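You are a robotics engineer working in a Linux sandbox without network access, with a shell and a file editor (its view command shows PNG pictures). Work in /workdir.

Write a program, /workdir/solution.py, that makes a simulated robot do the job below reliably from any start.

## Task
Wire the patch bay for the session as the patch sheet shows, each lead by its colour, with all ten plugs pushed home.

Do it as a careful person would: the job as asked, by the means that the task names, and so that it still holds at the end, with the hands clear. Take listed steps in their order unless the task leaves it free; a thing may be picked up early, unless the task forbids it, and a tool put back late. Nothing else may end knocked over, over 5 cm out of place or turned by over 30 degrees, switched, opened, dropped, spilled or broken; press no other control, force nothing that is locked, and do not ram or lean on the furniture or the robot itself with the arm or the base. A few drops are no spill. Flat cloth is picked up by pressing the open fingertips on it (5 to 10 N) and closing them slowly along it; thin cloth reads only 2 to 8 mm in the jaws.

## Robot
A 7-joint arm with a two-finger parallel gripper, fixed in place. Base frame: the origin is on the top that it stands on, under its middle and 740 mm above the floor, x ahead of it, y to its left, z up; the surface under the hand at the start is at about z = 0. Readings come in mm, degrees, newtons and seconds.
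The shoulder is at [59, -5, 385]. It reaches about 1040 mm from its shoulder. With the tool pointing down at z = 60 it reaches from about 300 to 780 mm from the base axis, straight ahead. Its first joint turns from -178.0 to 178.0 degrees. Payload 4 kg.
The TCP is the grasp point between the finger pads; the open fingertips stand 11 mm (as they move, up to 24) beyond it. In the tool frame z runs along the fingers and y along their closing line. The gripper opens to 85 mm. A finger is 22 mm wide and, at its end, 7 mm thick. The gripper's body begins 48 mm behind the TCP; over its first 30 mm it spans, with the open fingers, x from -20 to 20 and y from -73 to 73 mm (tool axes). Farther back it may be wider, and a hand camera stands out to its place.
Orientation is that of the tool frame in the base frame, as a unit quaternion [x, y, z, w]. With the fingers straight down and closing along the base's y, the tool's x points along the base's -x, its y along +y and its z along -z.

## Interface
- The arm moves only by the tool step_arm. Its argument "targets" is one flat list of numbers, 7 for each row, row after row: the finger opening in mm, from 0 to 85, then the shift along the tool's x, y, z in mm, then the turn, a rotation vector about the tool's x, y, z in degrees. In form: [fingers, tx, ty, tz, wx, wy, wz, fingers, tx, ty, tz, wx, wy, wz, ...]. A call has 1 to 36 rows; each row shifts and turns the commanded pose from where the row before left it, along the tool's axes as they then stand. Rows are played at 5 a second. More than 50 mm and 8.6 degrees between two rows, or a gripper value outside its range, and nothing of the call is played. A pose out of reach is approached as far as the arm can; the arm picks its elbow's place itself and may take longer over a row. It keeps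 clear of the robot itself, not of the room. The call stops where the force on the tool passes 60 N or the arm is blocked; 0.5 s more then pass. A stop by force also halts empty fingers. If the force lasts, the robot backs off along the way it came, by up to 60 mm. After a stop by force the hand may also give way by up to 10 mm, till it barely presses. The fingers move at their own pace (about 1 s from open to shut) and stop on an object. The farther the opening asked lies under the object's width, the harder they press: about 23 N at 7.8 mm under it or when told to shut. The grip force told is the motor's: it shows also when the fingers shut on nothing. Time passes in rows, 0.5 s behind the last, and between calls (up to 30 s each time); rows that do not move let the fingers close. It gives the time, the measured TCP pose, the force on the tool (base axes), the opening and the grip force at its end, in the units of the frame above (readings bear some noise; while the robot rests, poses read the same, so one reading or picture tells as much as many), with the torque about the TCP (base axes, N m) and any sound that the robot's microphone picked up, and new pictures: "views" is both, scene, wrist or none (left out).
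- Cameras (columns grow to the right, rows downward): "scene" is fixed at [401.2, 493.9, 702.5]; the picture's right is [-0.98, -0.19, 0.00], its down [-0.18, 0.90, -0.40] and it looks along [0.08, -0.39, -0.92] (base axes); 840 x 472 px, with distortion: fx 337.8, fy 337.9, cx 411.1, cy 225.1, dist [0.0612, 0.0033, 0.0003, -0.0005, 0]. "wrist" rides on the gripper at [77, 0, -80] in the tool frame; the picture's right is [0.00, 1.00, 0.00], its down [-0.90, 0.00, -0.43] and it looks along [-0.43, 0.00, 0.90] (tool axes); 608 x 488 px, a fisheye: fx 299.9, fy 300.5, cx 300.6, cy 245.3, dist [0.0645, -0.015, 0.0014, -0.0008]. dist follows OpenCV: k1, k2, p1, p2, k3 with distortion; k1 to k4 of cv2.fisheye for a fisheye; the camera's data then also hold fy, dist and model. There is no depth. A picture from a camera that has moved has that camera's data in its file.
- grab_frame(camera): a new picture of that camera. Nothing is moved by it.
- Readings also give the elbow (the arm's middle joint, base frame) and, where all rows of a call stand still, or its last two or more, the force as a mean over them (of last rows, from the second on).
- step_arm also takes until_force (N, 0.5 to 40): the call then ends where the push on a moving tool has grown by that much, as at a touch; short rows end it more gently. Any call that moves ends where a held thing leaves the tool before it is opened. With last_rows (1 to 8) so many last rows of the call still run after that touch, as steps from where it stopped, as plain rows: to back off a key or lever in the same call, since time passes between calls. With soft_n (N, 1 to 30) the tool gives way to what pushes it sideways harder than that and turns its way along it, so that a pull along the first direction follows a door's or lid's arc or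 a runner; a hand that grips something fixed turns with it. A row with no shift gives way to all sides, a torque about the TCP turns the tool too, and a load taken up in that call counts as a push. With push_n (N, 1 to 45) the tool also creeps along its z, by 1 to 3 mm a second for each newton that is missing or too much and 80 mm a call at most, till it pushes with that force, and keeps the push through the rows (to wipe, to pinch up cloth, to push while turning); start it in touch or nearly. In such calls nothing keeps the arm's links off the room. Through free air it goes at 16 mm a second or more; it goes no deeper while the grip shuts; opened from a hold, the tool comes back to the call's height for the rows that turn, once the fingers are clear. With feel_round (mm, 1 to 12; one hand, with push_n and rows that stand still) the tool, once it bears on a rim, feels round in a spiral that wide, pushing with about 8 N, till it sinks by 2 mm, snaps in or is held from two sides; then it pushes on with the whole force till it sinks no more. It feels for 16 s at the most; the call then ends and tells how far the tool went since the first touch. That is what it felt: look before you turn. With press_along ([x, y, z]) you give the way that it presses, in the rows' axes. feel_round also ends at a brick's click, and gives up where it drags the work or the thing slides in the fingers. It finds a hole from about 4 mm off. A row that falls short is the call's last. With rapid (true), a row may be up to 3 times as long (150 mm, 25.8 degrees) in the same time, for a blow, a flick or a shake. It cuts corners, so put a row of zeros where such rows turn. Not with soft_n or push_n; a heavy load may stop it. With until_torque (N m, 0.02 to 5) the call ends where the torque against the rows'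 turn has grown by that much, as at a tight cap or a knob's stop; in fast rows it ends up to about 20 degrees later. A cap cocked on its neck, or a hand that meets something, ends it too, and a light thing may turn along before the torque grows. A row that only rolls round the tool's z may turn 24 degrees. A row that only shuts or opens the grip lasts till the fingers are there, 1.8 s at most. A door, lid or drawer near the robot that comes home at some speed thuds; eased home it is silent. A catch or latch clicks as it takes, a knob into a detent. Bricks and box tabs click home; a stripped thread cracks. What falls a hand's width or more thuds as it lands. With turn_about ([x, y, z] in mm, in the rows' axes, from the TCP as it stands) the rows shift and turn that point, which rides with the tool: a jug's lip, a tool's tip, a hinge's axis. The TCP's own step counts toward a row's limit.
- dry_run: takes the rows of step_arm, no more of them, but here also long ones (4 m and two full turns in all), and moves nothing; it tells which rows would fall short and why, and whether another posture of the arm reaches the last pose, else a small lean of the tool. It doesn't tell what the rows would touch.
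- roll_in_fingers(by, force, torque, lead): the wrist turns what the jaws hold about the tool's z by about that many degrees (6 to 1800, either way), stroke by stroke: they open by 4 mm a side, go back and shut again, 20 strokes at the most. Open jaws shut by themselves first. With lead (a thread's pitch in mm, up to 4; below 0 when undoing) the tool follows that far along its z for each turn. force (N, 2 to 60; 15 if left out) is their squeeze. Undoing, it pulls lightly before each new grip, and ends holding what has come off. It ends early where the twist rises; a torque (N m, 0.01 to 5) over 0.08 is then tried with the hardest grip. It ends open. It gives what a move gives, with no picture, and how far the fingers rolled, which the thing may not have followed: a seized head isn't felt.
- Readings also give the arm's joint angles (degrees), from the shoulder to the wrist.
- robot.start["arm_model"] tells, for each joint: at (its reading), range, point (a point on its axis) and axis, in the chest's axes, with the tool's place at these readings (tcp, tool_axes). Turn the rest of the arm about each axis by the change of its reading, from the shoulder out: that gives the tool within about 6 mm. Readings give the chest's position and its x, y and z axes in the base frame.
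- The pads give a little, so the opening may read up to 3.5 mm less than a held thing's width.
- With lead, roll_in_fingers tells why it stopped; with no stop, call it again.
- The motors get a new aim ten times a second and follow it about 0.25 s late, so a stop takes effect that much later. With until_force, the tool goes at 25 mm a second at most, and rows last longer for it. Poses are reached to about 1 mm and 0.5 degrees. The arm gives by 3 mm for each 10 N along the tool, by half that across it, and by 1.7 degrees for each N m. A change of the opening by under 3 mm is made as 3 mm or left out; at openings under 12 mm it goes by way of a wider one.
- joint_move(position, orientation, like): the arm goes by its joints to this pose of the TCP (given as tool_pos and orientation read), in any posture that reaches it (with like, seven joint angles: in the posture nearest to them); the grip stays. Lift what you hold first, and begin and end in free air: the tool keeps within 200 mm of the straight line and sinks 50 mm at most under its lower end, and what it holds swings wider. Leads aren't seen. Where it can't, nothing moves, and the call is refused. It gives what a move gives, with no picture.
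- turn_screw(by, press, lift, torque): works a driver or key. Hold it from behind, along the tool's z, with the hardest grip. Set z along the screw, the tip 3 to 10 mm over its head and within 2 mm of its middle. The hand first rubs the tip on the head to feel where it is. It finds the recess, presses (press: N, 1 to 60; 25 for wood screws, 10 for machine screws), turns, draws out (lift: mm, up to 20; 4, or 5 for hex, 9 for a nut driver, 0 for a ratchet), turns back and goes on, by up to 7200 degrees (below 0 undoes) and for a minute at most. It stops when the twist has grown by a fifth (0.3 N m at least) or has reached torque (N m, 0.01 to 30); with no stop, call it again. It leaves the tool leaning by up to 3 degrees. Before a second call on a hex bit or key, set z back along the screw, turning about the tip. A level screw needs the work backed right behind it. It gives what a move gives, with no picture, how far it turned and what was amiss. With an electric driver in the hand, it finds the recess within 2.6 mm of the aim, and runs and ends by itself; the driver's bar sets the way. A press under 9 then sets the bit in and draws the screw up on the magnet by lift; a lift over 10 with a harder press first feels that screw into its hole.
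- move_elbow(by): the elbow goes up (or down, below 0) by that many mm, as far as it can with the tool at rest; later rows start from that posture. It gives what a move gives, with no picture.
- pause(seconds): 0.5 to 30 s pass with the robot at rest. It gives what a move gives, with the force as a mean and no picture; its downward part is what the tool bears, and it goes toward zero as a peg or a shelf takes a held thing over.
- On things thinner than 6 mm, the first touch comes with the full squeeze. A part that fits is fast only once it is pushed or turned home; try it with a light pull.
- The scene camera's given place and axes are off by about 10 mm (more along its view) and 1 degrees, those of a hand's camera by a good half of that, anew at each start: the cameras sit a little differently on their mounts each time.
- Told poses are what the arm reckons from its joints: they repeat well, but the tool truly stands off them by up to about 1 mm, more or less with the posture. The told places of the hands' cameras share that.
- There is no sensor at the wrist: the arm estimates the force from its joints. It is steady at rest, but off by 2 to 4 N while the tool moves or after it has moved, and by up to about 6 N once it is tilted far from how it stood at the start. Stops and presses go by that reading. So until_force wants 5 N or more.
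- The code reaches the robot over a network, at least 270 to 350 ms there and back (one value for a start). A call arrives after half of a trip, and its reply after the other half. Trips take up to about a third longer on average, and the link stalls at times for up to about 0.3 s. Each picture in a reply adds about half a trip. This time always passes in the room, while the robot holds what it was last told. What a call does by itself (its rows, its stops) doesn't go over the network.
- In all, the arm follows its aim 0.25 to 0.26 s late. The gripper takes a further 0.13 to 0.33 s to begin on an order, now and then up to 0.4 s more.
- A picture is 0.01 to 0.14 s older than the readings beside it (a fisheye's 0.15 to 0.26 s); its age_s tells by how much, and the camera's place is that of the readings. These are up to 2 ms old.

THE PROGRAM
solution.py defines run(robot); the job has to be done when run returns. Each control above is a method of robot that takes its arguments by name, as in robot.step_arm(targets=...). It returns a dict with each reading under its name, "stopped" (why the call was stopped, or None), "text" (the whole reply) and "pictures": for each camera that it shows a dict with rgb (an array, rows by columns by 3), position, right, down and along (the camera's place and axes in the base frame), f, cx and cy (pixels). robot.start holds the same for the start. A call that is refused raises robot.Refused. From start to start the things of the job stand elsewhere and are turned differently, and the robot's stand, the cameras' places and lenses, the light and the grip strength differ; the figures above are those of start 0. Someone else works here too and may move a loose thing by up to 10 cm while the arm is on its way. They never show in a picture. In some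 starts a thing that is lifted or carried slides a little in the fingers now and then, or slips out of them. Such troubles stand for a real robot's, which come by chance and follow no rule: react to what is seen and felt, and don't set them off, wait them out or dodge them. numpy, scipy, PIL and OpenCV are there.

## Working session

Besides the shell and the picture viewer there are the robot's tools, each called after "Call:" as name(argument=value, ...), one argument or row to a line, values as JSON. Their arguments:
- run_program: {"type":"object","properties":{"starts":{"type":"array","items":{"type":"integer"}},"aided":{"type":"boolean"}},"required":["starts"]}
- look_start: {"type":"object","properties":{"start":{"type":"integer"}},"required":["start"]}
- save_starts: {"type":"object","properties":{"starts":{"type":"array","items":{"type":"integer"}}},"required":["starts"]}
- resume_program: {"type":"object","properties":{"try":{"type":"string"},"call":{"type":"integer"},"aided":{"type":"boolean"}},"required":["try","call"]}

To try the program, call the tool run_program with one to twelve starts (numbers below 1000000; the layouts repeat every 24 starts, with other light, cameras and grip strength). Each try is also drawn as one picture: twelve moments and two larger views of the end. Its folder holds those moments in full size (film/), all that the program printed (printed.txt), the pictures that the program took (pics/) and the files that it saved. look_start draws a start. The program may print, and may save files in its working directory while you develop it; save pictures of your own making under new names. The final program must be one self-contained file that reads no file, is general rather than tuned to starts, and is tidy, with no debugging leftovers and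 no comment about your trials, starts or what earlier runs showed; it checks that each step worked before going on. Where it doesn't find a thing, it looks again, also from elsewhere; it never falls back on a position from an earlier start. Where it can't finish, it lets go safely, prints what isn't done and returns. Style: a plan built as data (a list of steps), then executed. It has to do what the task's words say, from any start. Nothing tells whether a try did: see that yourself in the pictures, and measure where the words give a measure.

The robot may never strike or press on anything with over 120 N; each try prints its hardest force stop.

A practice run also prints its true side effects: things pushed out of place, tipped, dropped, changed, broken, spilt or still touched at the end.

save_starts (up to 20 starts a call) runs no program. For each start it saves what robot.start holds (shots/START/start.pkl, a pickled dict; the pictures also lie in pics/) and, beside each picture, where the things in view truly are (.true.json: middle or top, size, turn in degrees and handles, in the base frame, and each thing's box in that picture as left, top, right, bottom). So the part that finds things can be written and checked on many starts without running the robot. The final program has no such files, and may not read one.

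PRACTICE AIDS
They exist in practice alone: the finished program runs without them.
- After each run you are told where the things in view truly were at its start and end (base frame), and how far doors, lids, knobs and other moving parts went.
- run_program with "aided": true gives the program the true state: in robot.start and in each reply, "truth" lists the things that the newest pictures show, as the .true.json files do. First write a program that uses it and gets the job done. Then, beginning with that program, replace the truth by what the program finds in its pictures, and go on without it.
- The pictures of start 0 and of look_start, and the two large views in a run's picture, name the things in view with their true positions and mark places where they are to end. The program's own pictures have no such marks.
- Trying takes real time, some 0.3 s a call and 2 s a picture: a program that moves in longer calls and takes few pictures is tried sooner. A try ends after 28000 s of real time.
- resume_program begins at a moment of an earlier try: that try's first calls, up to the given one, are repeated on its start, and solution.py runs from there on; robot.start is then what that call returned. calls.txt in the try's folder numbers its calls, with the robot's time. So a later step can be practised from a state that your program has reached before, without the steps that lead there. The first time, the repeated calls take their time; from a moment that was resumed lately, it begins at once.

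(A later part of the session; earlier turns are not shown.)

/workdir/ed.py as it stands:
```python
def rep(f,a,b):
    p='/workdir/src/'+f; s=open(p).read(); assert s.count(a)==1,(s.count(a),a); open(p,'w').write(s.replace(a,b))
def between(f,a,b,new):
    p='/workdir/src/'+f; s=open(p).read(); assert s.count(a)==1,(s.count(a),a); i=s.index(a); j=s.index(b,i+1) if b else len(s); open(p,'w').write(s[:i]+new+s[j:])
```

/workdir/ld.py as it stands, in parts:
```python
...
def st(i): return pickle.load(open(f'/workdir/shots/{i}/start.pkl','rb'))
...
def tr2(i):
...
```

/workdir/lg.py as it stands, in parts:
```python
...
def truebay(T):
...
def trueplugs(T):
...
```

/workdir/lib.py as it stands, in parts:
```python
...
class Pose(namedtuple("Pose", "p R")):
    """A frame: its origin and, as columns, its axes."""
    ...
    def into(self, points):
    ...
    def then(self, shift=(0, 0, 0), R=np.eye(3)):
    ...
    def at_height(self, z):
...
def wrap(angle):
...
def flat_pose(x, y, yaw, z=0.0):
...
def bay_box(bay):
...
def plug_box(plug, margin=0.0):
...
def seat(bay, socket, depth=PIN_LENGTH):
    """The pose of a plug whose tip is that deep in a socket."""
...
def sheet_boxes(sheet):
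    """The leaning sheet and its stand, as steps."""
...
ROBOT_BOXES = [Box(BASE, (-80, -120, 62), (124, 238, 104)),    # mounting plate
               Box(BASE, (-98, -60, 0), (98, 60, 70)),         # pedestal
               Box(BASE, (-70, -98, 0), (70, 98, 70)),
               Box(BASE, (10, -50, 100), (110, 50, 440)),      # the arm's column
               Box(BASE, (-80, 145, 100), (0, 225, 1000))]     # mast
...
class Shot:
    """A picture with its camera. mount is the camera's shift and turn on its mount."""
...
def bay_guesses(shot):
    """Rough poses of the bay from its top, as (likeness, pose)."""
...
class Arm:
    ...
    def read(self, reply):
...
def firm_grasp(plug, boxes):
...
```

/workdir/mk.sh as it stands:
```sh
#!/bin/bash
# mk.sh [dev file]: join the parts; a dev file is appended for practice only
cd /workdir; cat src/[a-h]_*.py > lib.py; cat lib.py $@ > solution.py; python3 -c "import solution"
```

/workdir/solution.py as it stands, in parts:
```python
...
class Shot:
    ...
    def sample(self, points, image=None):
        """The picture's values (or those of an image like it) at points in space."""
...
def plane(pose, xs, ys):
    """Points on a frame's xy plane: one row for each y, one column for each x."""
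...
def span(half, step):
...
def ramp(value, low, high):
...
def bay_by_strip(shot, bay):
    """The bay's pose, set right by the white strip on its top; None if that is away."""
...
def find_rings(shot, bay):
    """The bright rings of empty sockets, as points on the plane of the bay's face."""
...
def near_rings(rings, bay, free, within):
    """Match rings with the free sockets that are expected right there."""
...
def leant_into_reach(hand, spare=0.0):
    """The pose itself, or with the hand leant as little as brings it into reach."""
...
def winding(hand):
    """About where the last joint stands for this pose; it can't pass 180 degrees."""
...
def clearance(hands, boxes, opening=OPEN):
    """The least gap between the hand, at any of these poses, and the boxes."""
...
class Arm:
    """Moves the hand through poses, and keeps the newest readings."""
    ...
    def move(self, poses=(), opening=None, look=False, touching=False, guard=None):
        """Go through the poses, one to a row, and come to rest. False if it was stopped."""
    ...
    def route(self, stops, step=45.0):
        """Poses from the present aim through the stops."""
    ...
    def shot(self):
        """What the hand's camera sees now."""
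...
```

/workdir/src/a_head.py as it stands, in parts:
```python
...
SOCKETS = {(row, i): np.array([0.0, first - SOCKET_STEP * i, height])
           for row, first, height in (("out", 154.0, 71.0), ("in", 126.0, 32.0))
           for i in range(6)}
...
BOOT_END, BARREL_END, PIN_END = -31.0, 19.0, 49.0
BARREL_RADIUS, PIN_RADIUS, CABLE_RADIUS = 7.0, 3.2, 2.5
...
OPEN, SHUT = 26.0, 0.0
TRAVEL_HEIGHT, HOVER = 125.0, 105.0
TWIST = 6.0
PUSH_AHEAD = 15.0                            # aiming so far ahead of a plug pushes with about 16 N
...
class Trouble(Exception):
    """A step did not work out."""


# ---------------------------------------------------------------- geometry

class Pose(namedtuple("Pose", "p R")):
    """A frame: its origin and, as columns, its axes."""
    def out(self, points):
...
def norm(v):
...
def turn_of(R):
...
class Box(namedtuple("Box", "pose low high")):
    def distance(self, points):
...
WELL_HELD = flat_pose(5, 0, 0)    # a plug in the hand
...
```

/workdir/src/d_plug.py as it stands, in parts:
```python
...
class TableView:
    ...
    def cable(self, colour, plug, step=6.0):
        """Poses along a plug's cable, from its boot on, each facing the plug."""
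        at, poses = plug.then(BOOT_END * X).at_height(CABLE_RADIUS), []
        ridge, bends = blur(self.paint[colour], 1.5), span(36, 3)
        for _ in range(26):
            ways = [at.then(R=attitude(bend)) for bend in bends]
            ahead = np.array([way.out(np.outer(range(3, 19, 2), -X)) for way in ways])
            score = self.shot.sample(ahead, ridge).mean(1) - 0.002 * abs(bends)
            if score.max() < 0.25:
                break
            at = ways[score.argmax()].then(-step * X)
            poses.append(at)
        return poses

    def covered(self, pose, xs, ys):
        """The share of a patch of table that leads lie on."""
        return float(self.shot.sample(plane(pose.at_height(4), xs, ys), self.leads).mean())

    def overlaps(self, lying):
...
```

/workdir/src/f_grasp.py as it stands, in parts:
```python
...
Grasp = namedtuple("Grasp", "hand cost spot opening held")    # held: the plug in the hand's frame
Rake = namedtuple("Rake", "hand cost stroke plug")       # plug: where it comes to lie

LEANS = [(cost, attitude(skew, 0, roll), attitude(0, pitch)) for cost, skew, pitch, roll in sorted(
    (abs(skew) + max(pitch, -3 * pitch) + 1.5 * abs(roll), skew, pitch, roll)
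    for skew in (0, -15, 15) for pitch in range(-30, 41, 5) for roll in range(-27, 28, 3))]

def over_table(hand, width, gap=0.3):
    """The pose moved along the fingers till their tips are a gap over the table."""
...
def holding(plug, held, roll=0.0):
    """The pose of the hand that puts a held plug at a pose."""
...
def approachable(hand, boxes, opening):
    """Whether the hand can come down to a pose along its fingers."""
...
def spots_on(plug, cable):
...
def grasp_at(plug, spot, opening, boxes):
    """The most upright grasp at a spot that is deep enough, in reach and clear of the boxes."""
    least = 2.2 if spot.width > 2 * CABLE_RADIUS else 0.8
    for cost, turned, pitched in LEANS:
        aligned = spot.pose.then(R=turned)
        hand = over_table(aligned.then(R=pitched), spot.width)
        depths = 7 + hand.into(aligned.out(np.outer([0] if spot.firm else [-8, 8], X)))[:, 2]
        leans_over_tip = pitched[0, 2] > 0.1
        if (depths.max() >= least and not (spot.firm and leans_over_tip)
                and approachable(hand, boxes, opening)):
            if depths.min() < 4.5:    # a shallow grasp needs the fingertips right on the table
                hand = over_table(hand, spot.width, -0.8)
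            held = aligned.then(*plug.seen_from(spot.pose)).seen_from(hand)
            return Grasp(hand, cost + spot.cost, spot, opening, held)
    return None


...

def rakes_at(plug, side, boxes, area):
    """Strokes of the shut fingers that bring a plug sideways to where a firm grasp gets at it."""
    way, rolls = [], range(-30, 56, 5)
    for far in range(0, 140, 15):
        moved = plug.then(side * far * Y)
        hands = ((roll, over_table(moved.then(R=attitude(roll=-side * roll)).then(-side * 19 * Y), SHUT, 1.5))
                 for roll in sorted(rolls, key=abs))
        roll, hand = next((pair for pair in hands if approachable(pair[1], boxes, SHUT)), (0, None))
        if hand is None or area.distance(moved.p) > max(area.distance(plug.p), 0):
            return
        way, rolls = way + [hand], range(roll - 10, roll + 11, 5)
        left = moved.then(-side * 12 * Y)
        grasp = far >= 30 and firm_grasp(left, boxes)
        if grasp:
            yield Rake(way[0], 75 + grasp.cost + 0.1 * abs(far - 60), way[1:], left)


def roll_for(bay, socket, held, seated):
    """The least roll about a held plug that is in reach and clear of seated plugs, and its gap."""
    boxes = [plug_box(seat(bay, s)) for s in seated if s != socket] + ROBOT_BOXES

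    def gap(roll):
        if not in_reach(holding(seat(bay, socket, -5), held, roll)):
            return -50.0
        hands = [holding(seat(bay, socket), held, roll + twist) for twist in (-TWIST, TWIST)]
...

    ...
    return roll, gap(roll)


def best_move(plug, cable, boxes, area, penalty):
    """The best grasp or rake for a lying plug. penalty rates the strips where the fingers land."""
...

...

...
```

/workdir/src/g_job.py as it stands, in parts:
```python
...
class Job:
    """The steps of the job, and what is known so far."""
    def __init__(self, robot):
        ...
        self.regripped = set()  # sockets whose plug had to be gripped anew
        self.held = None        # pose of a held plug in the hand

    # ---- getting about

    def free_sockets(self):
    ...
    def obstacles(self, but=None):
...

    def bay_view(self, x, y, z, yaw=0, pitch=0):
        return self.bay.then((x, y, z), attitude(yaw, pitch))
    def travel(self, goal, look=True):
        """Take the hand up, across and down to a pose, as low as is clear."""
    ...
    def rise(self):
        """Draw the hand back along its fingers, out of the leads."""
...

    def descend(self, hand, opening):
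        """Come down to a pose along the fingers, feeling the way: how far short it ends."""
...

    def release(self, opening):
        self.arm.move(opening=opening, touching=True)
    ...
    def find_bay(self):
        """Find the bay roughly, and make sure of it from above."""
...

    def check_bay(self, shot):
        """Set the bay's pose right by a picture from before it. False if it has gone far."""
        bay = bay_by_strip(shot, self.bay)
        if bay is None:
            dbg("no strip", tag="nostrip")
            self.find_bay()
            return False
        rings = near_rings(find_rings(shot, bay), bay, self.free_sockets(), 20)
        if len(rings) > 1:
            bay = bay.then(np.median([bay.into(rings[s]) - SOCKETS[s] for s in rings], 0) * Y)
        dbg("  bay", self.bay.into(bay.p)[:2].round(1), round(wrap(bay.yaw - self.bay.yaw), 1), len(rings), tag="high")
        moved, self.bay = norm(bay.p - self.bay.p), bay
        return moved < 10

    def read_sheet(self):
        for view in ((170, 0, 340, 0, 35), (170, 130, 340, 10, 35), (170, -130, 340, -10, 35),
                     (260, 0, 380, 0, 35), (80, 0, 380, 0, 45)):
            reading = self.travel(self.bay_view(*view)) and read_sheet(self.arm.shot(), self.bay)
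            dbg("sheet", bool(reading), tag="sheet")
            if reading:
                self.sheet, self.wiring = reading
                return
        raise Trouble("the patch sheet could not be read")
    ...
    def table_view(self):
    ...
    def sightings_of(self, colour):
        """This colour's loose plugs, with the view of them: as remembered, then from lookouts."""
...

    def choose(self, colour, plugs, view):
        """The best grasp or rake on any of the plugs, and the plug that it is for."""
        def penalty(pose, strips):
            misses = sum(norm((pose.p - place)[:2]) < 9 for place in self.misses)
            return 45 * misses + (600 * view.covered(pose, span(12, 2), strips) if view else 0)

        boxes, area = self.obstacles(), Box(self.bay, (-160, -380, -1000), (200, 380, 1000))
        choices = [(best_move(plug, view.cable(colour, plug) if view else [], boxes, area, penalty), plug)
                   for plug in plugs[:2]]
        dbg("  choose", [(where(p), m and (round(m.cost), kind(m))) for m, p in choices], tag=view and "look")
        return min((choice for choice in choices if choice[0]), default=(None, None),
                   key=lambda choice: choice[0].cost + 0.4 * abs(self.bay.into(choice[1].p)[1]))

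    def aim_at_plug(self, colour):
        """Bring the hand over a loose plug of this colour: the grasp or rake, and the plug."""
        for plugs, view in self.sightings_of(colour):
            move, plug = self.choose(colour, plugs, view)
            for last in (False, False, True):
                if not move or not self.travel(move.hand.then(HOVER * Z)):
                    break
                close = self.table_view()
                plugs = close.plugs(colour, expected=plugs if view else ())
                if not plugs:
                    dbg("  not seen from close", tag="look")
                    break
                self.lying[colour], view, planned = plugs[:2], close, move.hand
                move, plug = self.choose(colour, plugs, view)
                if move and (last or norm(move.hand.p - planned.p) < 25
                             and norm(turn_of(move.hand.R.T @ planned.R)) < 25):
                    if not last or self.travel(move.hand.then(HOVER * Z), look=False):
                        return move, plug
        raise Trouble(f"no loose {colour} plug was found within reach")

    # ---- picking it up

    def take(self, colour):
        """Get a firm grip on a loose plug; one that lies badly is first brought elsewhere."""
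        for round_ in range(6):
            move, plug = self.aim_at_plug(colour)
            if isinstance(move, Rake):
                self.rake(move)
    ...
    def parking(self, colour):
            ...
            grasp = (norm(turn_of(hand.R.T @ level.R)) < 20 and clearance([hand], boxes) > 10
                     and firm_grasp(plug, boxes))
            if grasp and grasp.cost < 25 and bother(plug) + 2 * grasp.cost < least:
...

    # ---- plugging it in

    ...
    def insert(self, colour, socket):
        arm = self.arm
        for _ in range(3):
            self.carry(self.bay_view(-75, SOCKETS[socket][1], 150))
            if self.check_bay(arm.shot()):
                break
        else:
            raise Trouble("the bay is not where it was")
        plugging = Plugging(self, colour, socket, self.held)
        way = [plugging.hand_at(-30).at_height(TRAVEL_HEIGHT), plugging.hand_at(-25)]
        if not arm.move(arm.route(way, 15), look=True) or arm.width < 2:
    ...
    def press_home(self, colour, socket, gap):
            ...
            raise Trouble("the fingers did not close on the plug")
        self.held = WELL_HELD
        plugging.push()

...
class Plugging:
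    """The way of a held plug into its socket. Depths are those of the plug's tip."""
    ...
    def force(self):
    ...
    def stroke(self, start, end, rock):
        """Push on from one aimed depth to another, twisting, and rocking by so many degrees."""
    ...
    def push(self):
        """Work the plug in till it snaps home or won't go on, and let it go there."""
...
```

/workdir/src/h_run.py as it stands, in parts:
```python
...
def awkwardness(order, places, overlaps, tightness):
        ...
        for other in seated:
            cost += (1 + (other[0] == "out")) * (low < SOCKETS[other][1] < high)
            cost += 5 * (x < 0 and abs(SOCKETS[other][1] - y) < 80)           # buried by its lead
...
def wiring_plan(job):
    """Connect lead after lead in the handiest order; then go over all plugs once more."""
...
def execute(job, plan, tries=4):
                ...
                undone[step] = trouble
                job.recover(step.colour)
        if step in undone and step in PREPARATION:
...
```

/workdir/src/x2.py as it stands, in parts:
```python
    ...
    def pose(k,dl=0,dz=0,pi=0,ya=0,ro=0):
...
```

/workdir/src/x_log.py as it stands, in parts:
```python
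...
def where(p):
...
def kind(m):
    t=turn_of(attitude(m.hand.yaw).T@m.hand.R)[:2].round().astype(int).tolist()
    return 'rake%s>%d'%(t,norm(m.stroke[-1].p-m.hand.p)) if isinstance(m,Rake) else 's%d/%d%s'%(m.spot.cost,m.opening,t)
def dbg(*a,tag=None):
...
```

View /workdir/v/a.png

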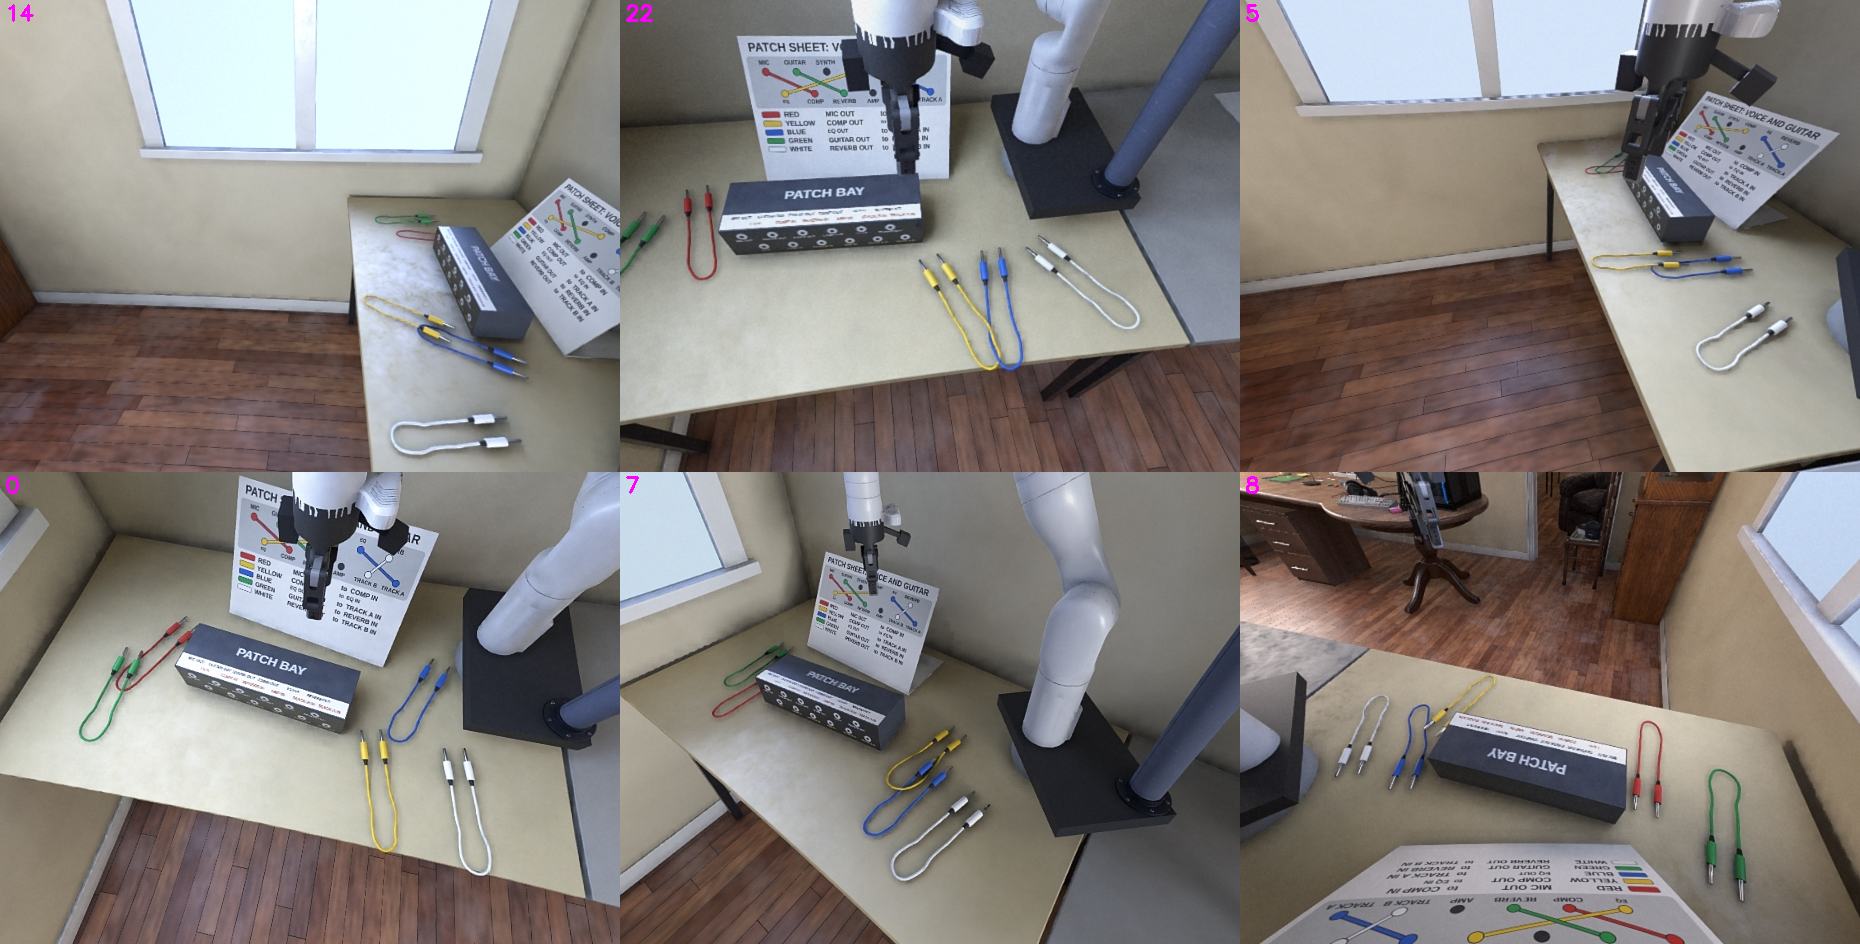

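```bash
cd /workdir && cat > wb.py <<'E'
# where each plug was first chosen (first close look) per connect
import sys,glob,re,os,time
for d in sorted(glob.glob('/workdir/runs/'+sys.argv[1]),key=lambda d:int(d.split('start')[-1])):
    L=open(d+'/dbg.txt').read().strip().split('\n'); o=[]; seen=set(); want=None
    for l in L:
        if '=====' in l:
            w=re.findall(r'\w+',l.split('=====')[1]); k=w[0][0].upper()+w[1][0]+w[2]
            want=k if k not in seen else None; seen.add(k); last=None
        elif want and 'choose' in l:
            m=re.findall(r'\(\((-?\d+), (-?\d+), (-?\d+)\)',l)
            if m: last=m
        elif want and ('grip' in l or 'raked' in l or 'TROUBLE' in l):
            if sum(s[0]==want[0] for s in seen)==2: o.append(want+' '+(','.join(last[0]) if last else '-'))
            want=None
    print(d.split('/')[-1],' | '.join(o),L[-1],time.strftime('%H:%M',time.gmtime(os.path.getmtime(d+'/dbg.txt'))))
E
python3 wb.py '01[45]*'; ls -la --time-style=full-iso runs/015_start0 runs/015_start14 | head -30; cat runs/015_start0/printed.txt
```

```text
015_start0 Yi0 -127,-177,-62 | Go1 -59,192,51 | Ri1 107,248,6 | Bo4 -104,-286,-49 | Wo5 -154,-261,-69 #243 650s end 59 10:23
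014_start0 Gi2 -108,205,54 | Yi0 -126,-175,-62 | Ri1 -80,231,74 | Bo4 -115,-299,-53 | Wo5 -118,-246,-55 #375 962s end 69 09:48
014_start4 Ro0 -69,143,63 | Yi0 -103,-133,-50 | Go1 -199,129,78 | Bo4 -73,-279,-60 | Wo5 -160,-251,-71 #286 715s end 38 09:39
015_start5 Yi0 -105,-149,-51 | Ri1 62,228,2 | Go1 -206,109,85 | Bo4 -91,-286,-43 | Wo5 -150,-252,-70 #384 1362s end 322 10:38
015_start7 Yi0 -106,-267,-68 | Ri1 -150,0,-89 | Go1 -100,127,47 | Bo4 -106,-305,-51 | Wo5 -160,-263,-73 #380 1297s end 219 10:37
014_start7 Yi0 -105,-265,-66 | Bo4 -103,-304,-51 | Ri1 -223,22,-112 | Go1 -142,205,66 | Wo5 -160,-263,-73 #391 1201s end 85 09:47
015_start8 Yi0 -135,-171,-65 | Ri1 -38,97,-49 | Go1 -138,162,43 | Bo4 -66,-248,-75 | Wo5 -147,-254,-68 #261 699s end 57 10:23
014_start9 Ro0 -48,126,48 | Yi0 -125,-171,-62 | Go1 -158,205,65 | Bo4 -137,-268,-52 | Wo5 -146,-258,-67 #334 846s end 38 09:45
014_start14 Yi0 -103,-182,-48 | Bo4 -46,-203,-47 | Ri1 -35,198,21 | Go1 17,401,1 | Wo5 -149,-253,-67 #491 1780s end 411 09:58
015_start14 Yi0 -103,-181,-53 | Ri1 -69,225,65 | Go1 -87,23,152 | Bo4 -31,-147,-12 | Wo5 -232,-211,-99 #607 1822s end 247 10:52
014_start17 Yi0 -95,-136,-47 | Ri1 136,221,12 | Bo4 -84,-285,-58 | Go1 -48,37,0 | Wo5 -159,-247,-73 #209 557s end 43 09:36
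015_start22 Yi0 -61,-174,-34 | Ri1 -69,228,66 | Go1 -150,142,65 | Bo4 -106,48,38 | Wo5 -118,-247,-56 #318 829s end 51 10:27
runs/015_start0:
total 75404
drwxr-xr-x  4 agent agent     4096 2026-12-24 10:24:18.823569511 +0000 .
drwxr-xr-x 40 agent agent     4096 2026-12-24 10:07:31.527538366 +0000 ..
-rw-r--r--  1 agent agent     4965 1970-01-01 00:00:00.000000000 +0000 calls.txt
-rw-r--r--  1 agent agent    11467 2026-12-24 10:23:49.927568617 +0000 dbg.txt
drwxr-xr-x  2 agent agent     4096 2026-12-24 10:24:18.759569509 +0000 film
-rw-r--r--  1 agent agent  1446214 1970-01-01 00:00:00.000000000 +0000 film.png
-rw-r--r--  1 agent agent 75651799 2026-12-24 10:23:49.963568618 +0000 log.pkl
drwxr-xr-x  2 agent agent     4096 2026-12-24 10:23:49.916741040 +0000 pics
-rw-r--r--  1 agent agent       25 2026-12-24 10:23:47.443568540 +0000 printed.txt
-rw-r--r--  1 agent agent    68534 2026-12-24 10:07:04.098966661 +0000 solution.py

runs/015_start14:
total 253816
drwxr-xr-x  4 agent agent      4096 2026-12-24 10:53:48.543624228 +0000 .
drwxr-xr-x 40 agent agent      4096 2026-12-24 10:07:31.527538366 +0000 ..
-rw-r--r--  1 agent agent     12870 1970-01-01 00:00:00.000000000 +0000 calls.txt
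-rw-r--r--  1 agent agent     23828 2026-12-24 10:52:45.131622268 +0000 dbg.txt
drwxr-xr-x  2 agent agent      4096 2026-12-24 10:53:48.323624222 +0000 film
-rw-r--r--  1 agent agent   1273930 1970-01-01 00:00:00.000000000 +0000 film.png
-rw-r--r--  1 agent agent 258474006 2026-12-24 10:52:45.319622274 +0000 log.pkl
drwxr-xr-x  2 agent agent     20480 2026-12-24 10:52:45.119037404 +0000 pics
-rw-r--r--  1 agent agent       185 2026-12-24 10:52:43.371622213 +0000 printed.txt
-rw-r--r--  1 agent agent     68534 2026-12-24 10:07:04.396758042 +0000 solution.py
10 of 10 plugs are home.
```

```bash
cd /workdir && cat > lay.py <<'E'
import pickle,os,lg
from lib import *
from ld import *
def layouts():
    if not os.path.exists('v/lay.pkl'):
        R=[]
        for s in range(24):
            T=tr2(s); P_=st(s)['pictures']
            b=[x for x in T if x['name']=='patch bay']
            bay=lg.truebay(T) if b else max(bay_guesses(Shot(P_['scene']))[:1]+bay_guesses(Shot(P_['wrist']))[:1],key=lambda g:g[0])[1]
            t=[x for x in T if x['name']=='patch sheet']; sheet=flat_pose(*t[0]['centre'][:2],t[0]['yaw']+90).then((-26,0,0)) if t else bay.then((300,0,0))
            R.append((tuple(bay),tuple(sheet),[(c,tuple(P)) for c,P in lg.trueplugs(T)]))
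        pickle.dump(R,open('v/lay.pkl','wb'))
    for s,(bay,sheet,plugs) in enumerate(pickle.load(open('v/lay.pkl','rb'))):
        ly={}
        for c,P in plugs: ly.setdefault(c,[]).append(Pose(*P).at_height(7))
        yield s,Pose(*bay),Pose(*sheet),ly
E
python3 - <<'E'
from lay import *
for s,bay,sheet,ly in layouts():
    boxes=ROBOT_BOXES+[bay_box(bay)]+sheet_boxes(sheet)+[plug_box(seat(bay,k),1) for k in (('out',0),('in',0),('in',1),('out',3))]
    o=[]
    for q in ((-70,220,0),(-110,220,0),(-110,220,30),(-110,220,60),(-110,250,0),(-110,250,30),(-110,250,60),(-110,290,60),(-150,220,70)):
        g=firm_grasp(bay.then(*flat_pose(*q,7)),boxes); o.append(g and int(g.cost))
    print(s,bay.into(np.zeros(3))[:2].round(),round(bay.yaw),o,{c[0]:[(*bay.into(p.p)[:2].round().astype(int).tolist(),round(wrap(p.yaw-bay.yaw))) for p in ly.get(c,[])][:2] for c in ('red','green')})
E
```

```text
0 [ 300. -509.] -98 [13, 22, 18, 19, 27, 22, 27, None, 23] {'r': [(130, 292, -19), (116, 252, -19)], 'g': [(-5, 364, 5), (-2, 325, 6)]}
1 [ 135. -535.] -128 [4, 4, 4, 4, 13, 13, 14, 24, 9] {'r': [(79, 273, 11), (86, 233, 11)], 'g': [(154, 376, -4), (152, 333, -4)]}
2 [ 295. -494.] -99 [9, 18, 13, 13, 22, 18, 22, None, 19] {'r': [(47, 265, 12)], 'g': [(-33, 371, 18), (-20, 330, 18)]}
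3 [ 309. -476.] -104 [4, 13, 9, 9, 22, 18, 18, 40, 18] {'r': [(-46, 266, 14), (-35, 226, 14)], 'g': [(-11, 383, 14), (-1, 342, 14)]}
4 [ 256. -531.] -136 [13, 18, 18, 19, 27, 22, 27, None, 20] {'r': [(-81, 213, 1), (-83, 171, -2)], 'g': [(-77, 356, 29), (-56, 320, 30)]}
5 [ 342. -479.] -144 [13, 18, 18, 19, 27, 22, 27, None, 23] {'r': [], 'g': [(14, 376, 43), (46, 348, 46)]}
6 [ 137. -567.] -122 [13, 13, 13, 14, 22, 22, 19, 40, 14] {'r': [(80, 269, -18)], 'g': [(174, 325, 21), (189, 286, 21)]}
7 [ 212. -574.] -128 [18, 22, 22, 24, None, None, 40, None, 24] {'r': [(91, 256, -7), (86, 213, -7)], 'g': [(184, 346, -1), (182, 305, -1)]}
8 [ 252. -536.] -136 [13, 18, 18, 19, 27, 27, 27, None, 23] {'r': [(28, 270, -3), (26, 229, -3)], 'g': [(115, 399, -10), (107, 358, -10)]}
9 [ 216. -537.] -90 [9, 18, 13, 14, 22, 22, 23, None, 19] {'r': [(-77, 180, 4), (-74, 138, 4)], 'g': [(152, 372, 0), (152, 330, 0)]}
10 [ 199. -481.] -136 [0, 0, 0, 0, 9, 4, 4, 15, 0] {'r': [(27, 265, 10)], 'g': [(117, 393, 2), (118, 352, 2)]}
11 [ 314. -500.] -141 [13, 18, 18, 19, 27, 22, 27, None, 23] {'r': [(-125, 184, 41), (-98, 152, 41)], 'g': [(36, 412, 4), (39, 371, 4)]}
12 [ 305. -498.] -97 [13, 18, 13, 19, 27, 22, 23, None, 23] {'r': [(2, 272, 0), (3, 230, 0)], 'g': [(21, 358, -1), (20, 316, -1)]}
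13 [ 298. -530.] -136 [18, 27, 22, 24, None, 27, None, None, 39] {'r': [(161, 255, 17), (172, 214, 17)], 'g': [(114, 382, -5), (110, 340, -5)]}
14 [ 247. -514.] -136 [9, 13, 13, 13, 22, 18, 19, 40, 14] {'r': [(82, 271, -9), (75, 230, -9)], 'g': [(3, 407, 5), (7, 365, 5)]}
15 [ 170. -529.] -132 [4, 9, 9, 5, 18, 13, 14, 24, 9] {'r': [(137, 304, 8), (143, 262, 8)], 'g': [(-18, 367, -3), (-20, 325, -3)]}
16 [ 299. -490.] -140 [9, 13, 13, 13, 22, 18, 22, None, 18] {'r': [(19, 278, 15), (30, 238, 15)], 'g': [(-76, 377, 42), (-48, 345, 42)]}
17 [ 350. -497.] -142 [18, 27, 22, 34, None, 27, 42, None, 39] {'r': [(128, 241, 21)], 'g': [(-68, 340, 5), (-65, 298, 5)]}
18 [  76. -548.] -78 [4, 4, 4, 4, 13, 13, 10, 24, 5] {'r': [(-30, 303, -21), (-45, 263, -22)], 'g': [(160, 291, 14), (169, 250, 14)]}
19 [ 212. -519.] -140 [9, 9, 9, 9, 18, 18, 18, 39, 14] {'r': [(-102, 197, -3), (-105, 155, -3)], 'g': [(52, 374, -2), (51, 332, -2)]}
20 [ 224. -527.] -138 [9, 13, 13, 13, 22, 18, 22, 40, 15] {'r': [(-105, 254, -4), (-107, 212, -4)], 'g': [(34, 327, -17), (22, 286, -17)]}
21 [ 144. -548.] -134 [9, 9, 9, 9, 18, 18, 18, 39, 10] {'r': [(-127, 245, 20), (-111, 206, 20)], 'g': [(-21, 371, 18), (-8, 331, 18)]}
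22 [ 222. -512.] -93 [4, 9, 9, 9, 18, 13, 18, 27, 14] {'r': [(133, 313, 15), (144, 273, 15)], 'g': [(77, 409, -18), (63, 369, -18)]}
23 [ 265. -544.] -133 [18, 22, 22, 24, 42, 27, 39, None, 25] {'r': [(23, 276, -8), (17, 234, -8)], 'g': [(67, 393, 11), (75, 353, 11)]}
```

```bash
cd /workdir && cp -r src src_015 && python3 - <<'E'
from ed import *
# ---- grasps
rep('f_grasp.py','''Rake = namedtuple("Rake", "hand cost stroke plug")       # plug: where it comes to lie
''','')
rep('f_grasp.py','for pitch in range(-30, 41, 5) for roll in range(-27, 28, 3))]','for pitch in range(-30, 46, 5) for roll in range(-36, 37, 3))]')
rep('f_grasp.py','''    least = 2.2 if spot.width > 2 * CABLE_RADIUS else 0.8
''','''    least = 2.2 if spot.width > 2 * PIN_RADIUS else 0.8
''')
between('f_grasp.py','def rakes_at(','def roll_for(','')
between('f_grasp.py','def best_move(',None,'''def best_grasp(plug, cable, boxes, penalty):
    """The best grasp on a lying plug or its cable. penalty rates where the fingers land."""
    best = None
    for spot, (play, cost) in itertools.product(spots_on(plug, cable), ((12, 0), (6, 10))):
        opening = max(spot.width + play, 13)
        strip = np.linspace(spot.width / 2 + 2.5, opening / 2 + 8, 6)
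        cost += penalty(spot.pose.p, plane(spot.pose.at_height(4), span(12, 2), np.r_[-strip, strip]))
        limit = best.cost if best else np.inf
        grasp = cost + spot.cost < limit and grasp_at(plug, spot, opening, boxes)
        if grasp and grasp.cost + cost < limit:
            best = grasp._replace(cost=grasp.cost + cost)
    return best


''')
rep('d_plug.py','''    def covered(self, pose, xs, ys):
        """The share of a patch of table that leads lie on."""
        return float(self.shot.sample(plane(pose.at_height(4), xs, ys), self.leads).mean())
''','''    def covered(self, points):
        """How much a lead seems to lie on each of some points."""
        return self.shot.sample(points, self.leads)
''')
rep('d_plug.py','for _ in range(26):','for _ in range(32):')
rep('a_head.py','TRAVEL_HEIGHT, HOVER = 125.0, 105.0\n','TRAVEL_HEIGHT, HOVER, SKIM = 125.0, 105.0, 25.0\nTOUCH = 9.0                                  # a felt move ends at this force\n')

g='g_job.py'
rep(g,'''        self.held = None        # pose of a held plug in the hand
''','''        self.held = None        # pose of a held plug in the hand
        self.taken_at = None    # pose of the hand where it took that plug
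''')
rep(g,'''    def bay_view(self''','''    def loops(self):
        """Boxes before the bay's face in which the leads of seated plugs hang, by colour."""
        ys = {lead: [SOCKETS[s][1] for s, c in self.seated.items() if c == lead] for lead in self.seated.values()}
        return {lead: Box(self.bay, (-240, min(y) - 7, -50), (0, max(y) + 7, 100)) for lead, y in ys.items()}

    def bay_view(self''')
between(g,'    def descend(','    def release(','''    def feel(self, stops):
        """Go slowly through the stops. False if something holds the hand back twice at one place."""
        arm, held_at = self.arm, None
        for _ in range(6):
            if arm.move(arm.route(stops, 20), guard=TOUCH):
                return True
            if held_at is not None and norm(arm.hand.p - held_at) < 15:
                break
            held_at = arm.hand.p
            detours = [norm(a.p - held_at) + norm(b.p - held_at) - norm(a.p - b.p) for a, b in zip(stops, stops[1:])]
            passed = [k + 1 for k, detour in enumerate(detours) if detour < 5]
            stops = stops[max(passed, default=0):]
        return False

    def descend(self, hand, opening):
        """Come down to a pose along the fingers, feeling the way: how far short it ends."""
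        arm = self.arm
        up = np.clip(hand.into(arm.aim.p)[2], SKIM, HOVER)
        way = [hand.then(z * Z) for z in np.linspace(up, 0, int(up / 5) + 1)]
        arm.move(arm.route(way[:1], 20) + way[1:], opening, guard=TOUCH)
        return hand.into(arm.hand.p)[2]

''')
between(g,'    def check_bay(','    def read_sheet(','''    def check_bay(self, shot):
        """Set the bay's pose right by a picture from before it: how far it had gone, or None."""
        bay = bay_by_strip(shot, self.bay)
        if bay is None:
            dbg("no strip", tag="nostrip")
            return None
        rings = near_rings(find_rings(shot, bay), bay, self.free_sockets(), 24)
        if len(rings) > 1:
            bay = bay.then(np.median([bay.into(rings[s]) - SOCKETS[s] for s in rings], 0) * Y)
        dbg("  bay", self.bay.into(bay.p)[:2].round(1), round(wrap(bay.yaw - self.bay.yaw), 1), len(rings), tag="high")
        gone, self.bay = norm(bay.p - self.bay.p), bay
        return gone

    def find_bay_again(self):
        for _ in range(4):
            gone = self.check_bay(self.arm.shot()) if self.travel(self.bay_view(-85, 0, 170, 0, 10)) else None
            if gone is None:
                self.find_bay()
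            elif gone < 5:
                return

''')
between(g,'    def choose(','    # ---- plugging it in','''    def choose(self, colour, plugs, view):
        """The best grasp on any of the plugs, if there is one, and the plug that it is for."""
        def penalty(plug, place, landing):
            misses = sum(norm((place - miss)[:2]) < 9 for miss in self.misses)
            covered = view.covered(landing) if view else 0 * landing[..., 0]
            for other in plugs:
                if other is not plug:
                    covered[Box(other, (BOOT_END, -4, -9), (PIN_END, 4, 9)).distance(landing) < 0] = 1
            return 45 * misses + 600 * covered.mean()

        choices = [(best_grasp(plug, view.cable(colour, plug) if view else [], self.obstacles(),
                               functools.partial(penalty, plug)), plug) for plug in plugs[:2]]
        dbg("  choose", [(where(p), m and (round(m.cost), kind(m))) for m, p in choices], tag=view and "look")
        return min(choices, key=lambda choice: (choice[0].cost if choice[0] else 1000)
                   + 0.4 * abs(self.bay.into(choice[1].p)[1]))

    def aim_at_plug(self, colour):
        """Look at a loose plug of this colour from close, and get over it: the grasp and the plug."""
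        def vantage():
            if grasp and grasp.spot.width > 2 * CABLE_RADIUS:
                return grasp.hand.then(HOVER * Z)
            return leant_into_reach(plug.then(-35 * X).at_height(165))

        def is_at(pose):
            return norm(pose.p - self.arm.aim.p) < 25 and norm(turn_of(pose.R.T @ self.arm.aim.R)) < 25

        for plugs, view in self.sightings_of(colour):
            for looks in range(4):
                if not plugs:
                    break
                grasp, plug = self.choose(colour, plugs, view)
                if looks and (is_at(vantage()) or looks > 2 or looks > 1 and not (grasp and grasp.spot.firm)):
                    self.lying[colour] = plugs[:2]
                    if grasp and (is_at(grasp.hand.then(HOVER * Z))
                                  or self.travel(grasp.hand.then(HOVER * Z), look=False)):
                        return grasp, plug
                    break
                if not self.travel(vantage()):
                    break
                expected, view = plugs if view else (), self.table_view()
                plugs = view.plugs(colour, expected)
        raise Trouble(f"no loose {colour} plug was found within reach")

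    # ---- picking it up

    def take(self, colour):
        """Get a firm grip on a loose plug; one that lies badly is first brought elsewhere."""
        for round_ in range(6):
            grasp, plug = self.aim_at_plug(colour)
            short = self.grip(grasp)
            self.lying[colour] = [other for other in self.lying[colour] if other is not plug]
            if grasp.spot.firm and short < 2 + round_:
                self.misses.pop()
                return
            self.set_down(colour, *self.parking(colour))
        raise Trouble(f"no {colour} plug could be gripped firmly")

    def grip(self, grasp):
        """Go down and close the fingers: how far short of the table they had landed."""
        arm, spot = self.arm, grasp.spot
        self.misses.append(spot.pose.p)
        landing = max(grasp.hand, over_table(grasp.hand, grasp.opening, 0), key=lambda hand: hand.p[2])
        short = self.descend(landing, grasp.opening)
        if short > 7:
            dbg("  short", kind(grasp), round(short, 1))
            raise Trouble("the fingers landed on something beside the plug")
        if short < 1.5 and norm(landing.p - grasp.hand.p) > 0.4:
            arm.move(opening=max(spot.width + 3, 13), touching=True)
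            arm.move([grasp.hand], touching=True)
        arm.grip()
        self.held, self.taken_at = Pose(arm.hand.into(grasp.hand.out(grasp.held.p)), grasp.held.R), arm.hand
        self.held.p[1] = grasp.held.p[1]
        dbg("  grip", kind(grasp), "short", round(short, 1), "w", arm.width, self.held.p.round(1), arm.force.round(), tag="grip")
        if not -2.5 < arm.width - spot.width < (1.2 if spot.firm else 3):
            self.release(grasp.opening)
            raise Trouble("the fingers did not close on the plug alone")
        return short

    # ---- carrying it, and laying it down

    def carry(self, goal):
        """Lift what is held, and take it round the bay's corner to a pose."""
        arm = self.arm
        start = arm.aim.then(np.clip(TRAVEL_HEIGHT - arm.aim.p[2], 0, HOVER) * Z)
        x, y, z = self.bay.into(start.p)
        stops = [start, start.at_height(max(z, TRAVEL_HEIGHT))]
        if x > -110 and abs(y - self.bay.into(goal.p)[1]) > 30:
            stops.append(Pose(self.bay.out((-130, y, TRAVEL_HEIGHT)), start.R))
        self.tow(stops + [goal])

    def tow(self, stops):
        moved = self.feel(stops)
        if self.arm.width < 2:
            raise Trouble("the plug slipped out of the fingers")
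        if not moved:
            raise Snag("the lead is caught")

    def parking(self, colour):
        """Where the held plug can be laid down to be gripped well: its pose and the hand's."""
        now, boxes = self.arm.hand.then(*self.held), self.obstacles()
        tethers = [seat(self.bay, s).p for s, c in self.seated.items() if c == colour]
        leads = [Box(plug, (-240, -7, -50), (PIN_END, 7, 50)) for plug in sum(self.lying.values(), [])]
        leads += [loop for lead, loop in self.loops().items() for _ in range(1 if lead == colour else 2)]

        def bother(plug):
            points = plug.out(np.outer((-80, -40, 0, 40), X))
            overhang = -280 - self.bay.into(plug.out(-230 * X))[0]
            low, high = sorted(self.bay.into([now.p, plug.p])[:, 1])
            return (sum(90 * ramp(lead.distance(points).min(), 50, 10) for lead in leads)
                    + sum(70 * (low < SOCKETS[s][1] < high) for s, c in self.seated.items() if c != colour)
                    + sum(max(norm(plug.p - tether) - 150, 0) for tether in tethers)
                    + 0.5 * max(overhang, 0)
                    + 0.3 * norm(plug.p - now.p) + 0.6 * abs(wrap(plug.yaw - now.yaw)))

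        places = [self.bay.then(*flat_pose(x, y, yaw, BARREL_RADIUS))
                  for x in (-50, -70, -95, -120, -150) for y in span(360, 15) for yaw in span(60, 20)]
        least, best = np.inf, None
        for plug in itertools.takewhile(lambda plug: bother(plug) < least, sorted(places, key=bother)):
            hand = leant_into_reach(holding(plug, self.held), 4)
            hand = max(hand.then(Z), over_table(hand, OPEN, 1.0), key=lambda pose: pose.p[2])
            tilt = 60 * abs(hand.then(*self.held).R[2, 0])
            grasp = tilt < 20 and approachable(hand, boxes, OPEN) and firm_grasp(plug.then(), boxes)
            if grasp and bother(plug) + 3 * grasp.cost + tilt < least:
                least, best = bother(plug) + 3 * grasp.cost + tilt, (plug, hand)
        if best is None:
            raise Trouble("there is no room to lay the plug down")
        return best

    def low_way(self, hand):
        """Stops that take what is held just over the table to a pose; None if that way is not free."""
        start, end = self.arm.aim.then(SKIM * Z), hand.then(SKIM * Z)
        corner = Pose(start.p + self.bay.R[:, 0] * self.bay.R[:, 0].dot(end.p - start.p), start.R)
        boxes = self.obstacles()
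        for stops in ([start, end], [start, corner, end]):
            way = self.arm.route(stops, 10)
            points = np.array([[pose.p, pose.out(self.held.p), pose.out(self.held.out(PIN_END * X))] for pose in way])
            if clearance(way, boxes, 14) > 4 and all(box.distance(points).min() > 8
                                                     for box in (bay_box(self.bay), *self.loops().values())):
                return stops
        return None

    def set_down(self, colour, plug, hand):
        stops = self.low_way(hand)
        dbg("  park", where(plug), stops and len(stops))
        if stops:
            self.tow(stops)
        else:
            self.carry(hand.then(HOVER * Z))
        self.descend(hand, SHUT)
        self.release(self.arm.width + 10)
        self.lying[colour] = [plug]

    def recover(self, colour, trouble):
        """After a mishap: lay down what the hand still holds, get clear, and see where the bay is."""
        arm = self.arm
        if self.held and arm.width > 2 and not isinstance(trouble, Snag):
            with contextlib.suppress(Trouble):
                self.set_down(colour, *self.parking(colour))
        if self.held:
            if arm.width > 2:
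                back = self.taken_at.then(Z)
                if not self.feel([back.at_height(max(arm.aim.p[2], SKIM))]):
                    back = leant_into_reach(arm.aim.at_height(15))
                self.descend(back, SHUT)
            plug = arm.hand.then(*self.held)
            self.lying[colour] = [flat_pose(*plug.p[:2], plug.yaw, BARREL_RADIUS)]
            self.release(arm.width + 13)
        self.rise()
        if colour:
            with contextlib.suppress(Trouble):
                self.find_bay_again()

''')
rep(g,"firm_grasp(plug.then(), boxes)","firm_grasp(plug, boxes)")
between(g,'''        for _ in range(3):
            self.carry(self.bay_view(-75''','        plugging = Plugging(self, colour, socket, self.held)','''        for _ in range(3):
            self.carry(self.bay_view(-75, SOCKETS[socket][1], 150))
            gone = self.check_bay(arm.shot())
            if gone is None:
                raise Trouble("the bay is not where it was")
            if gone < 10:
                break
''')
rep(g,'''        self.held = WELL_HELD
        plugging.push()''','''        self.held, self.taken_at = WELL_HELD, hand.then(-70 * X).at_height(10)
        plugging.push()''')
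rep('a_head.py','''    """A step did not work out."""
''','''    """A step did not work out."""


class Snag(Trouble):
    """A lead holds the hand back."""
''')
rep('h_run.py','job.recover(step.colour)','job.recover(step.colour, trouble)')
rep('h_run.py','cost += (1 + (other[0] == "out")) * (low < SOCKETS[other][1] < high)','cost += 3 * (1 + (other[0] == "out")) * (low < SOCKETS[other][1] < high)')
s=open('src/x_log.py').read()
s=s.replace("'rake%s>%d'%(t,norm(m.stroke[-1].p-m.hand.p)) if isinstance(m,Rake) else ","")
open('src/x_log.py','w').write(s)
E
./mk.sh src/x_log.py; cat > t15.py <<'E'
import solution as S, time, sys
from solution import *
import lay
S.where=lambda p:0
W=dict(red=[('out',0),('in',1)],yellow=[('out',3),('in',0)],blue=[('out',4),('in',5)],green=[('out',1),('in',2)],white=[('out',5),('in',4)])
for s,bay,sheet,ly in lay.layouts():
    j=Job.__new__(Job); j.bay=Pose(*bay); j.sheet=Pose(*sheet); j.seated={}; j.misses=[]; j.overlaps=set(); j.wiring=W
    j.lying={c:[Pose(*p) for p in v] for c,v in ly.items()}
    plan=wiring_plan(j); t1=time.time(); o=[]
    f=lambda p:'%d,%d,%d'%(*j.bay.into(p.p)[:2],wrap(p.yaw-j.bay.yaw))
    for a,b in zip(plan[:10:2],plan[1:10:2]):
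        t='%s%s%d'%(a.colour[0].upper(),a.socket[0][0],a.socket[1])
        if j.lying.get(a.colour):
            m,p=j.choose(a.colour,j.lying[a.colour],None)
            j.lying[a.colour]=[q for q in j.lying[a.colour] if q is not p]
            if not m: t+=' NONE '+f(p)
            elif not m.spot.firm:
                j.arm=Arm.__new__(Arm); j.arm.hand=j.arm.aim=m.hand; j.arm.joints=[0]*6+[winding(m.hand)]; j.held=m.held
                q,h=j.parking(a.colour); w=j.low_way(h)
                t+=' %s %s > %s c%d w%s'%(f(p),kind(m).replace(' ',''),f(q),firm_grasp(q,j.obstacles()).cost,w and len(w))
        j.lying[a.colour]=[]; j.seated[a.socket]=j.seated[b.socket]=a.colour; o.append(t)
    print(s,' | '.join(o),'%.1f'%(time.time()-t1))
E
python3 t15.py
```

```text
0 Yo3 | Gi2 -1,324,6 s50/26[18,5] > -50,225,20 c9 w2 | Ro0 | Wi4 | Bi5 1.5
1 Yo3 | Gi2 | Ro0 | Bi5 | Wi4 1.5
2 Yo3 | Gi2 | Ro0 | Wi4 | Bi5 0.7
3 Yo3 | Gi2 | Ro0 | Wi4 | Bi5 190,-325,17 s50/26[-13,-19] > -50,-330,0 c0 w2 2.0
4 Ri1 | Yo3 | Go1 -55,319,30 s110/18[27,0] > -50,285,20 c27 w2 | Wi4 | Bi5 2.2
5 Yo3 | Gi2 45,348,45 s50/26[15,-14] > -49,210,19 c4 w3 | Ri1 | Wi4 | Bi5 1.9
6 Yo3 | Gi2 | Ro0 79,269,-18 s110/18[13,19] > -50,270,20 c22 wNone | Wi4 | Bi5 8.9
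7 Yo3 | Go1 182,304,-1 s110/18[21,-5] > -95,180,0 c13 w3 | Ro0 90,255,-7 s110/18[12,5] > -119,179,0 c13 wNone | Wi4 | Bi5 10.4
8 Yo3 | Gi2 107,357,-10 s110/18[24,0] > -120,180,0 c9 w3 | Ro0 NONE 25,229,-3 | Wi4 125,-376,24 s50/26[0,-35] > -50,-225,20 c0 w2 | Bi5 6.9
9 Ri1 | Yo3 | Go1 | Wi4 | Bi5 121,-345,25 s50/26[-18,-5] > -49,-345,20 c0 w2 1.4
10 Go1 | Yo3 18,-270,146 s50/26[3,10] > -70,-180,60 c0 w3 | Ro0 | Bi5 | Wi4 2.5
11 Ri1 | Yo3 | Go1 39,370,3 s110/18[27,0] > -50,270,19 c22 w2 | Wi4 | Bi5 8.2
12 Yo3 | Gi2 | Ro0 | Wi4 | Bi5 2.9
13 Yo3 | Gi2 110,339,-4 s110/18[21,0] > -70,255,0 c27 w3 | Ro0 | Wi4 | Bi5 8.7
14 Yo3 | Gi2 7,365,5 s110/18[27,0] > -120,195,0 c9 w2 | Ro0 | Wi4 | Bi5 3.6
15 Yo3 | Gi2 | Ro0 | Bi5 | Wi4 0.4
16 Yo3 | Gi2 -47,345,41 s50/26[13,-24] > -50,315,20 c27 w2 | Ro0 | Wi4 | Bi5 6.3
17 Yo3 | Gi2 -65,298,5 s110/18[21,0] > -70,270,20 c27 w2 | Ro0 | Wi4 | Bi5 3.0
18 Yo3 | Gi2 | Ro0 | Bi5 | Wi4 0.1
19 Ri1 | Yo3 | Go1 | Wi4 | Bi5 0.4
20 Ri1 | Yo3 | Go1 | Wi4 | Bi5 0.3
21 Ri1 | Yo3 | Go1 -7,330,18 s110/18[24,0] > -49,269,20 c18 w2 | Bi5 | Wi4 1.6
22 Yo3 | Gi2 63,368,-18 s50/26[15,14] > -70,314,20 c27 w2 | Ro0 | Wi4 | Bi5 7.4
23 Yo3 | Gi2 74,352,11 s110/18[27,0] > -120,180,0 c13 w3 | Ro0 23,276,-7 s90/26[3,20] > -120,180,0 c13 wNone | Wi4 | Bi5 10.9
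```

```bash
cd /workdir && python3 - <<'E'
from ed import *
rep('h_run.py','''            cost += 3 * (1 + (other[0] == "out")) * (low < SOCKETS[other][1] < high)
''','''            apart = abs(SOCKETS[other][1] - SOCKETS[sockets[0]][1])
            cost += (0.3 + 3 * (apart > 70)) * (low < SOCKETS[other][1] < high)    # towed under it
''')
E
./mk.sh src/x_log.py; python3 t15.py
```

```text
0 Yo3 | Ro0 | Go1 -1,324,6 s50/26[18,5] > -50,254,20 c18 w2 | Bi5 | Wi4 2.8
1 Yo3 | Ro0 | Go1 | Bi5 | Wi4 1.4
2 Yo3 | Ro0 | Go1 | Bi5 | Wi4 0.6
3 Yo3 | Ro0 | Go1 | Bi5 190,-325,17 s50/26[-13,-19] > -50,-330,0 c0 w2 | Wi4 2.1
4 Ri1 | Yo3 | Go1 -55,319,30 s110/18[27,0] > -50,285,20 c27 w2 | Bi5 | Wi4 2.2
5 Yo3 | Ri1 | Go1 45,348,45 s50/26[15,-14] > -50,270,40 c23 w2 | Bi5 | Wi4 5.0
6 Yo3 | Ro0 79,269,-18 s110/18[13,19] > -150,209,0 c13 wNone | Go1 | Bi5 | Wi4 9.1
7 Yo3 | Ro0 90,255,-7 s110/18[12,5] > -119,179,0 c13 wNone | Go1 182,304,-1 s110/18[21,-5] > -119,209,0 c22 w3 | Bi5 | Wi4 12.6
8 Yo3 | Ro0 NONE 25,229,-3 | Go1 107,357,-10 s110/18[24,0] > -70,255,0 c22 w3 | Bi5 | Wi4 125,-376,24 s50/26[0,-35] > -50,-360,20 c0 w2 11.9
9 Ri1 | Yo3 | Go1 | Bi5 121,-345,25 s50/26[-18,-5] > -49,-345,20 c0 w2 | Wi4 1.2
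10 Yo3 18,-270,146 s50/26[3,10] > -70,-180,60 c0 w3 | Ro0 | Go1 | Bi5 | Wi4 2.3
11 Ri1 | Yo3 | Go1 39,370,3 s110/18[27,0] > -50,270,19 c22 w2 | Bi5 | Wi4 8.3
12 Yo3 | Ro0 | Go1 | Bi5 | Wi4 2.7
13 Yo3 | Ro0 | Go1 110,339,-4 s110/18[21,0] > -70,255,0 c27 w3 | Bi5 | Wi4 8.2
14 Yo3 | Ro0 | Go1 7,365,5 s110/18[27,0] > -49,270,20 c18 w2 | Bi5 | Wi4 6.8
15 Yo3 | Ro0 | Go1 | Bi5 | Wi4 0.4
16 Yo3 | Ro0 | Go1 -47,345,41 s50/26[13,-24] > -49,270,40 c18 w2 | Bi5 | Wi4 3.8
17 Yo3 | Ro0 | Go1 -65,298,5 s110/18[21,0] > -70,270,20 c27 w2 | Bi5 | Wi4 2.9
18 Yo3 | Ro0 | Go1 | Bi5 | Wi4 0.1
19 Ri1 | Yo3 | Go1 | Bi5 | Wi4 0.4
20 Yo3 | Ri1 | Go1 | Bi5 | Wi4 0.3
21 Yo3 | Ri1 | Go1 -7,330,18 s110/18[24,0] > -49,269,20 c18 w2 | Bi5 | Wi4 1.6
22 Yo3 | Ro0 | Go1 63,368,-18 s50/26[15,14] > -50,255,-20 c13 w2 | Bi5 | Wi4 6.5
23 Yo3 | Ro0 23,276,-7 s90/26[3,20] > -120,180,0 c13 wNone | Go1 74,352,11 s110/18[27,0] > -94,239,20 c22 w3 | Bi5 | Wi4 9.4
```

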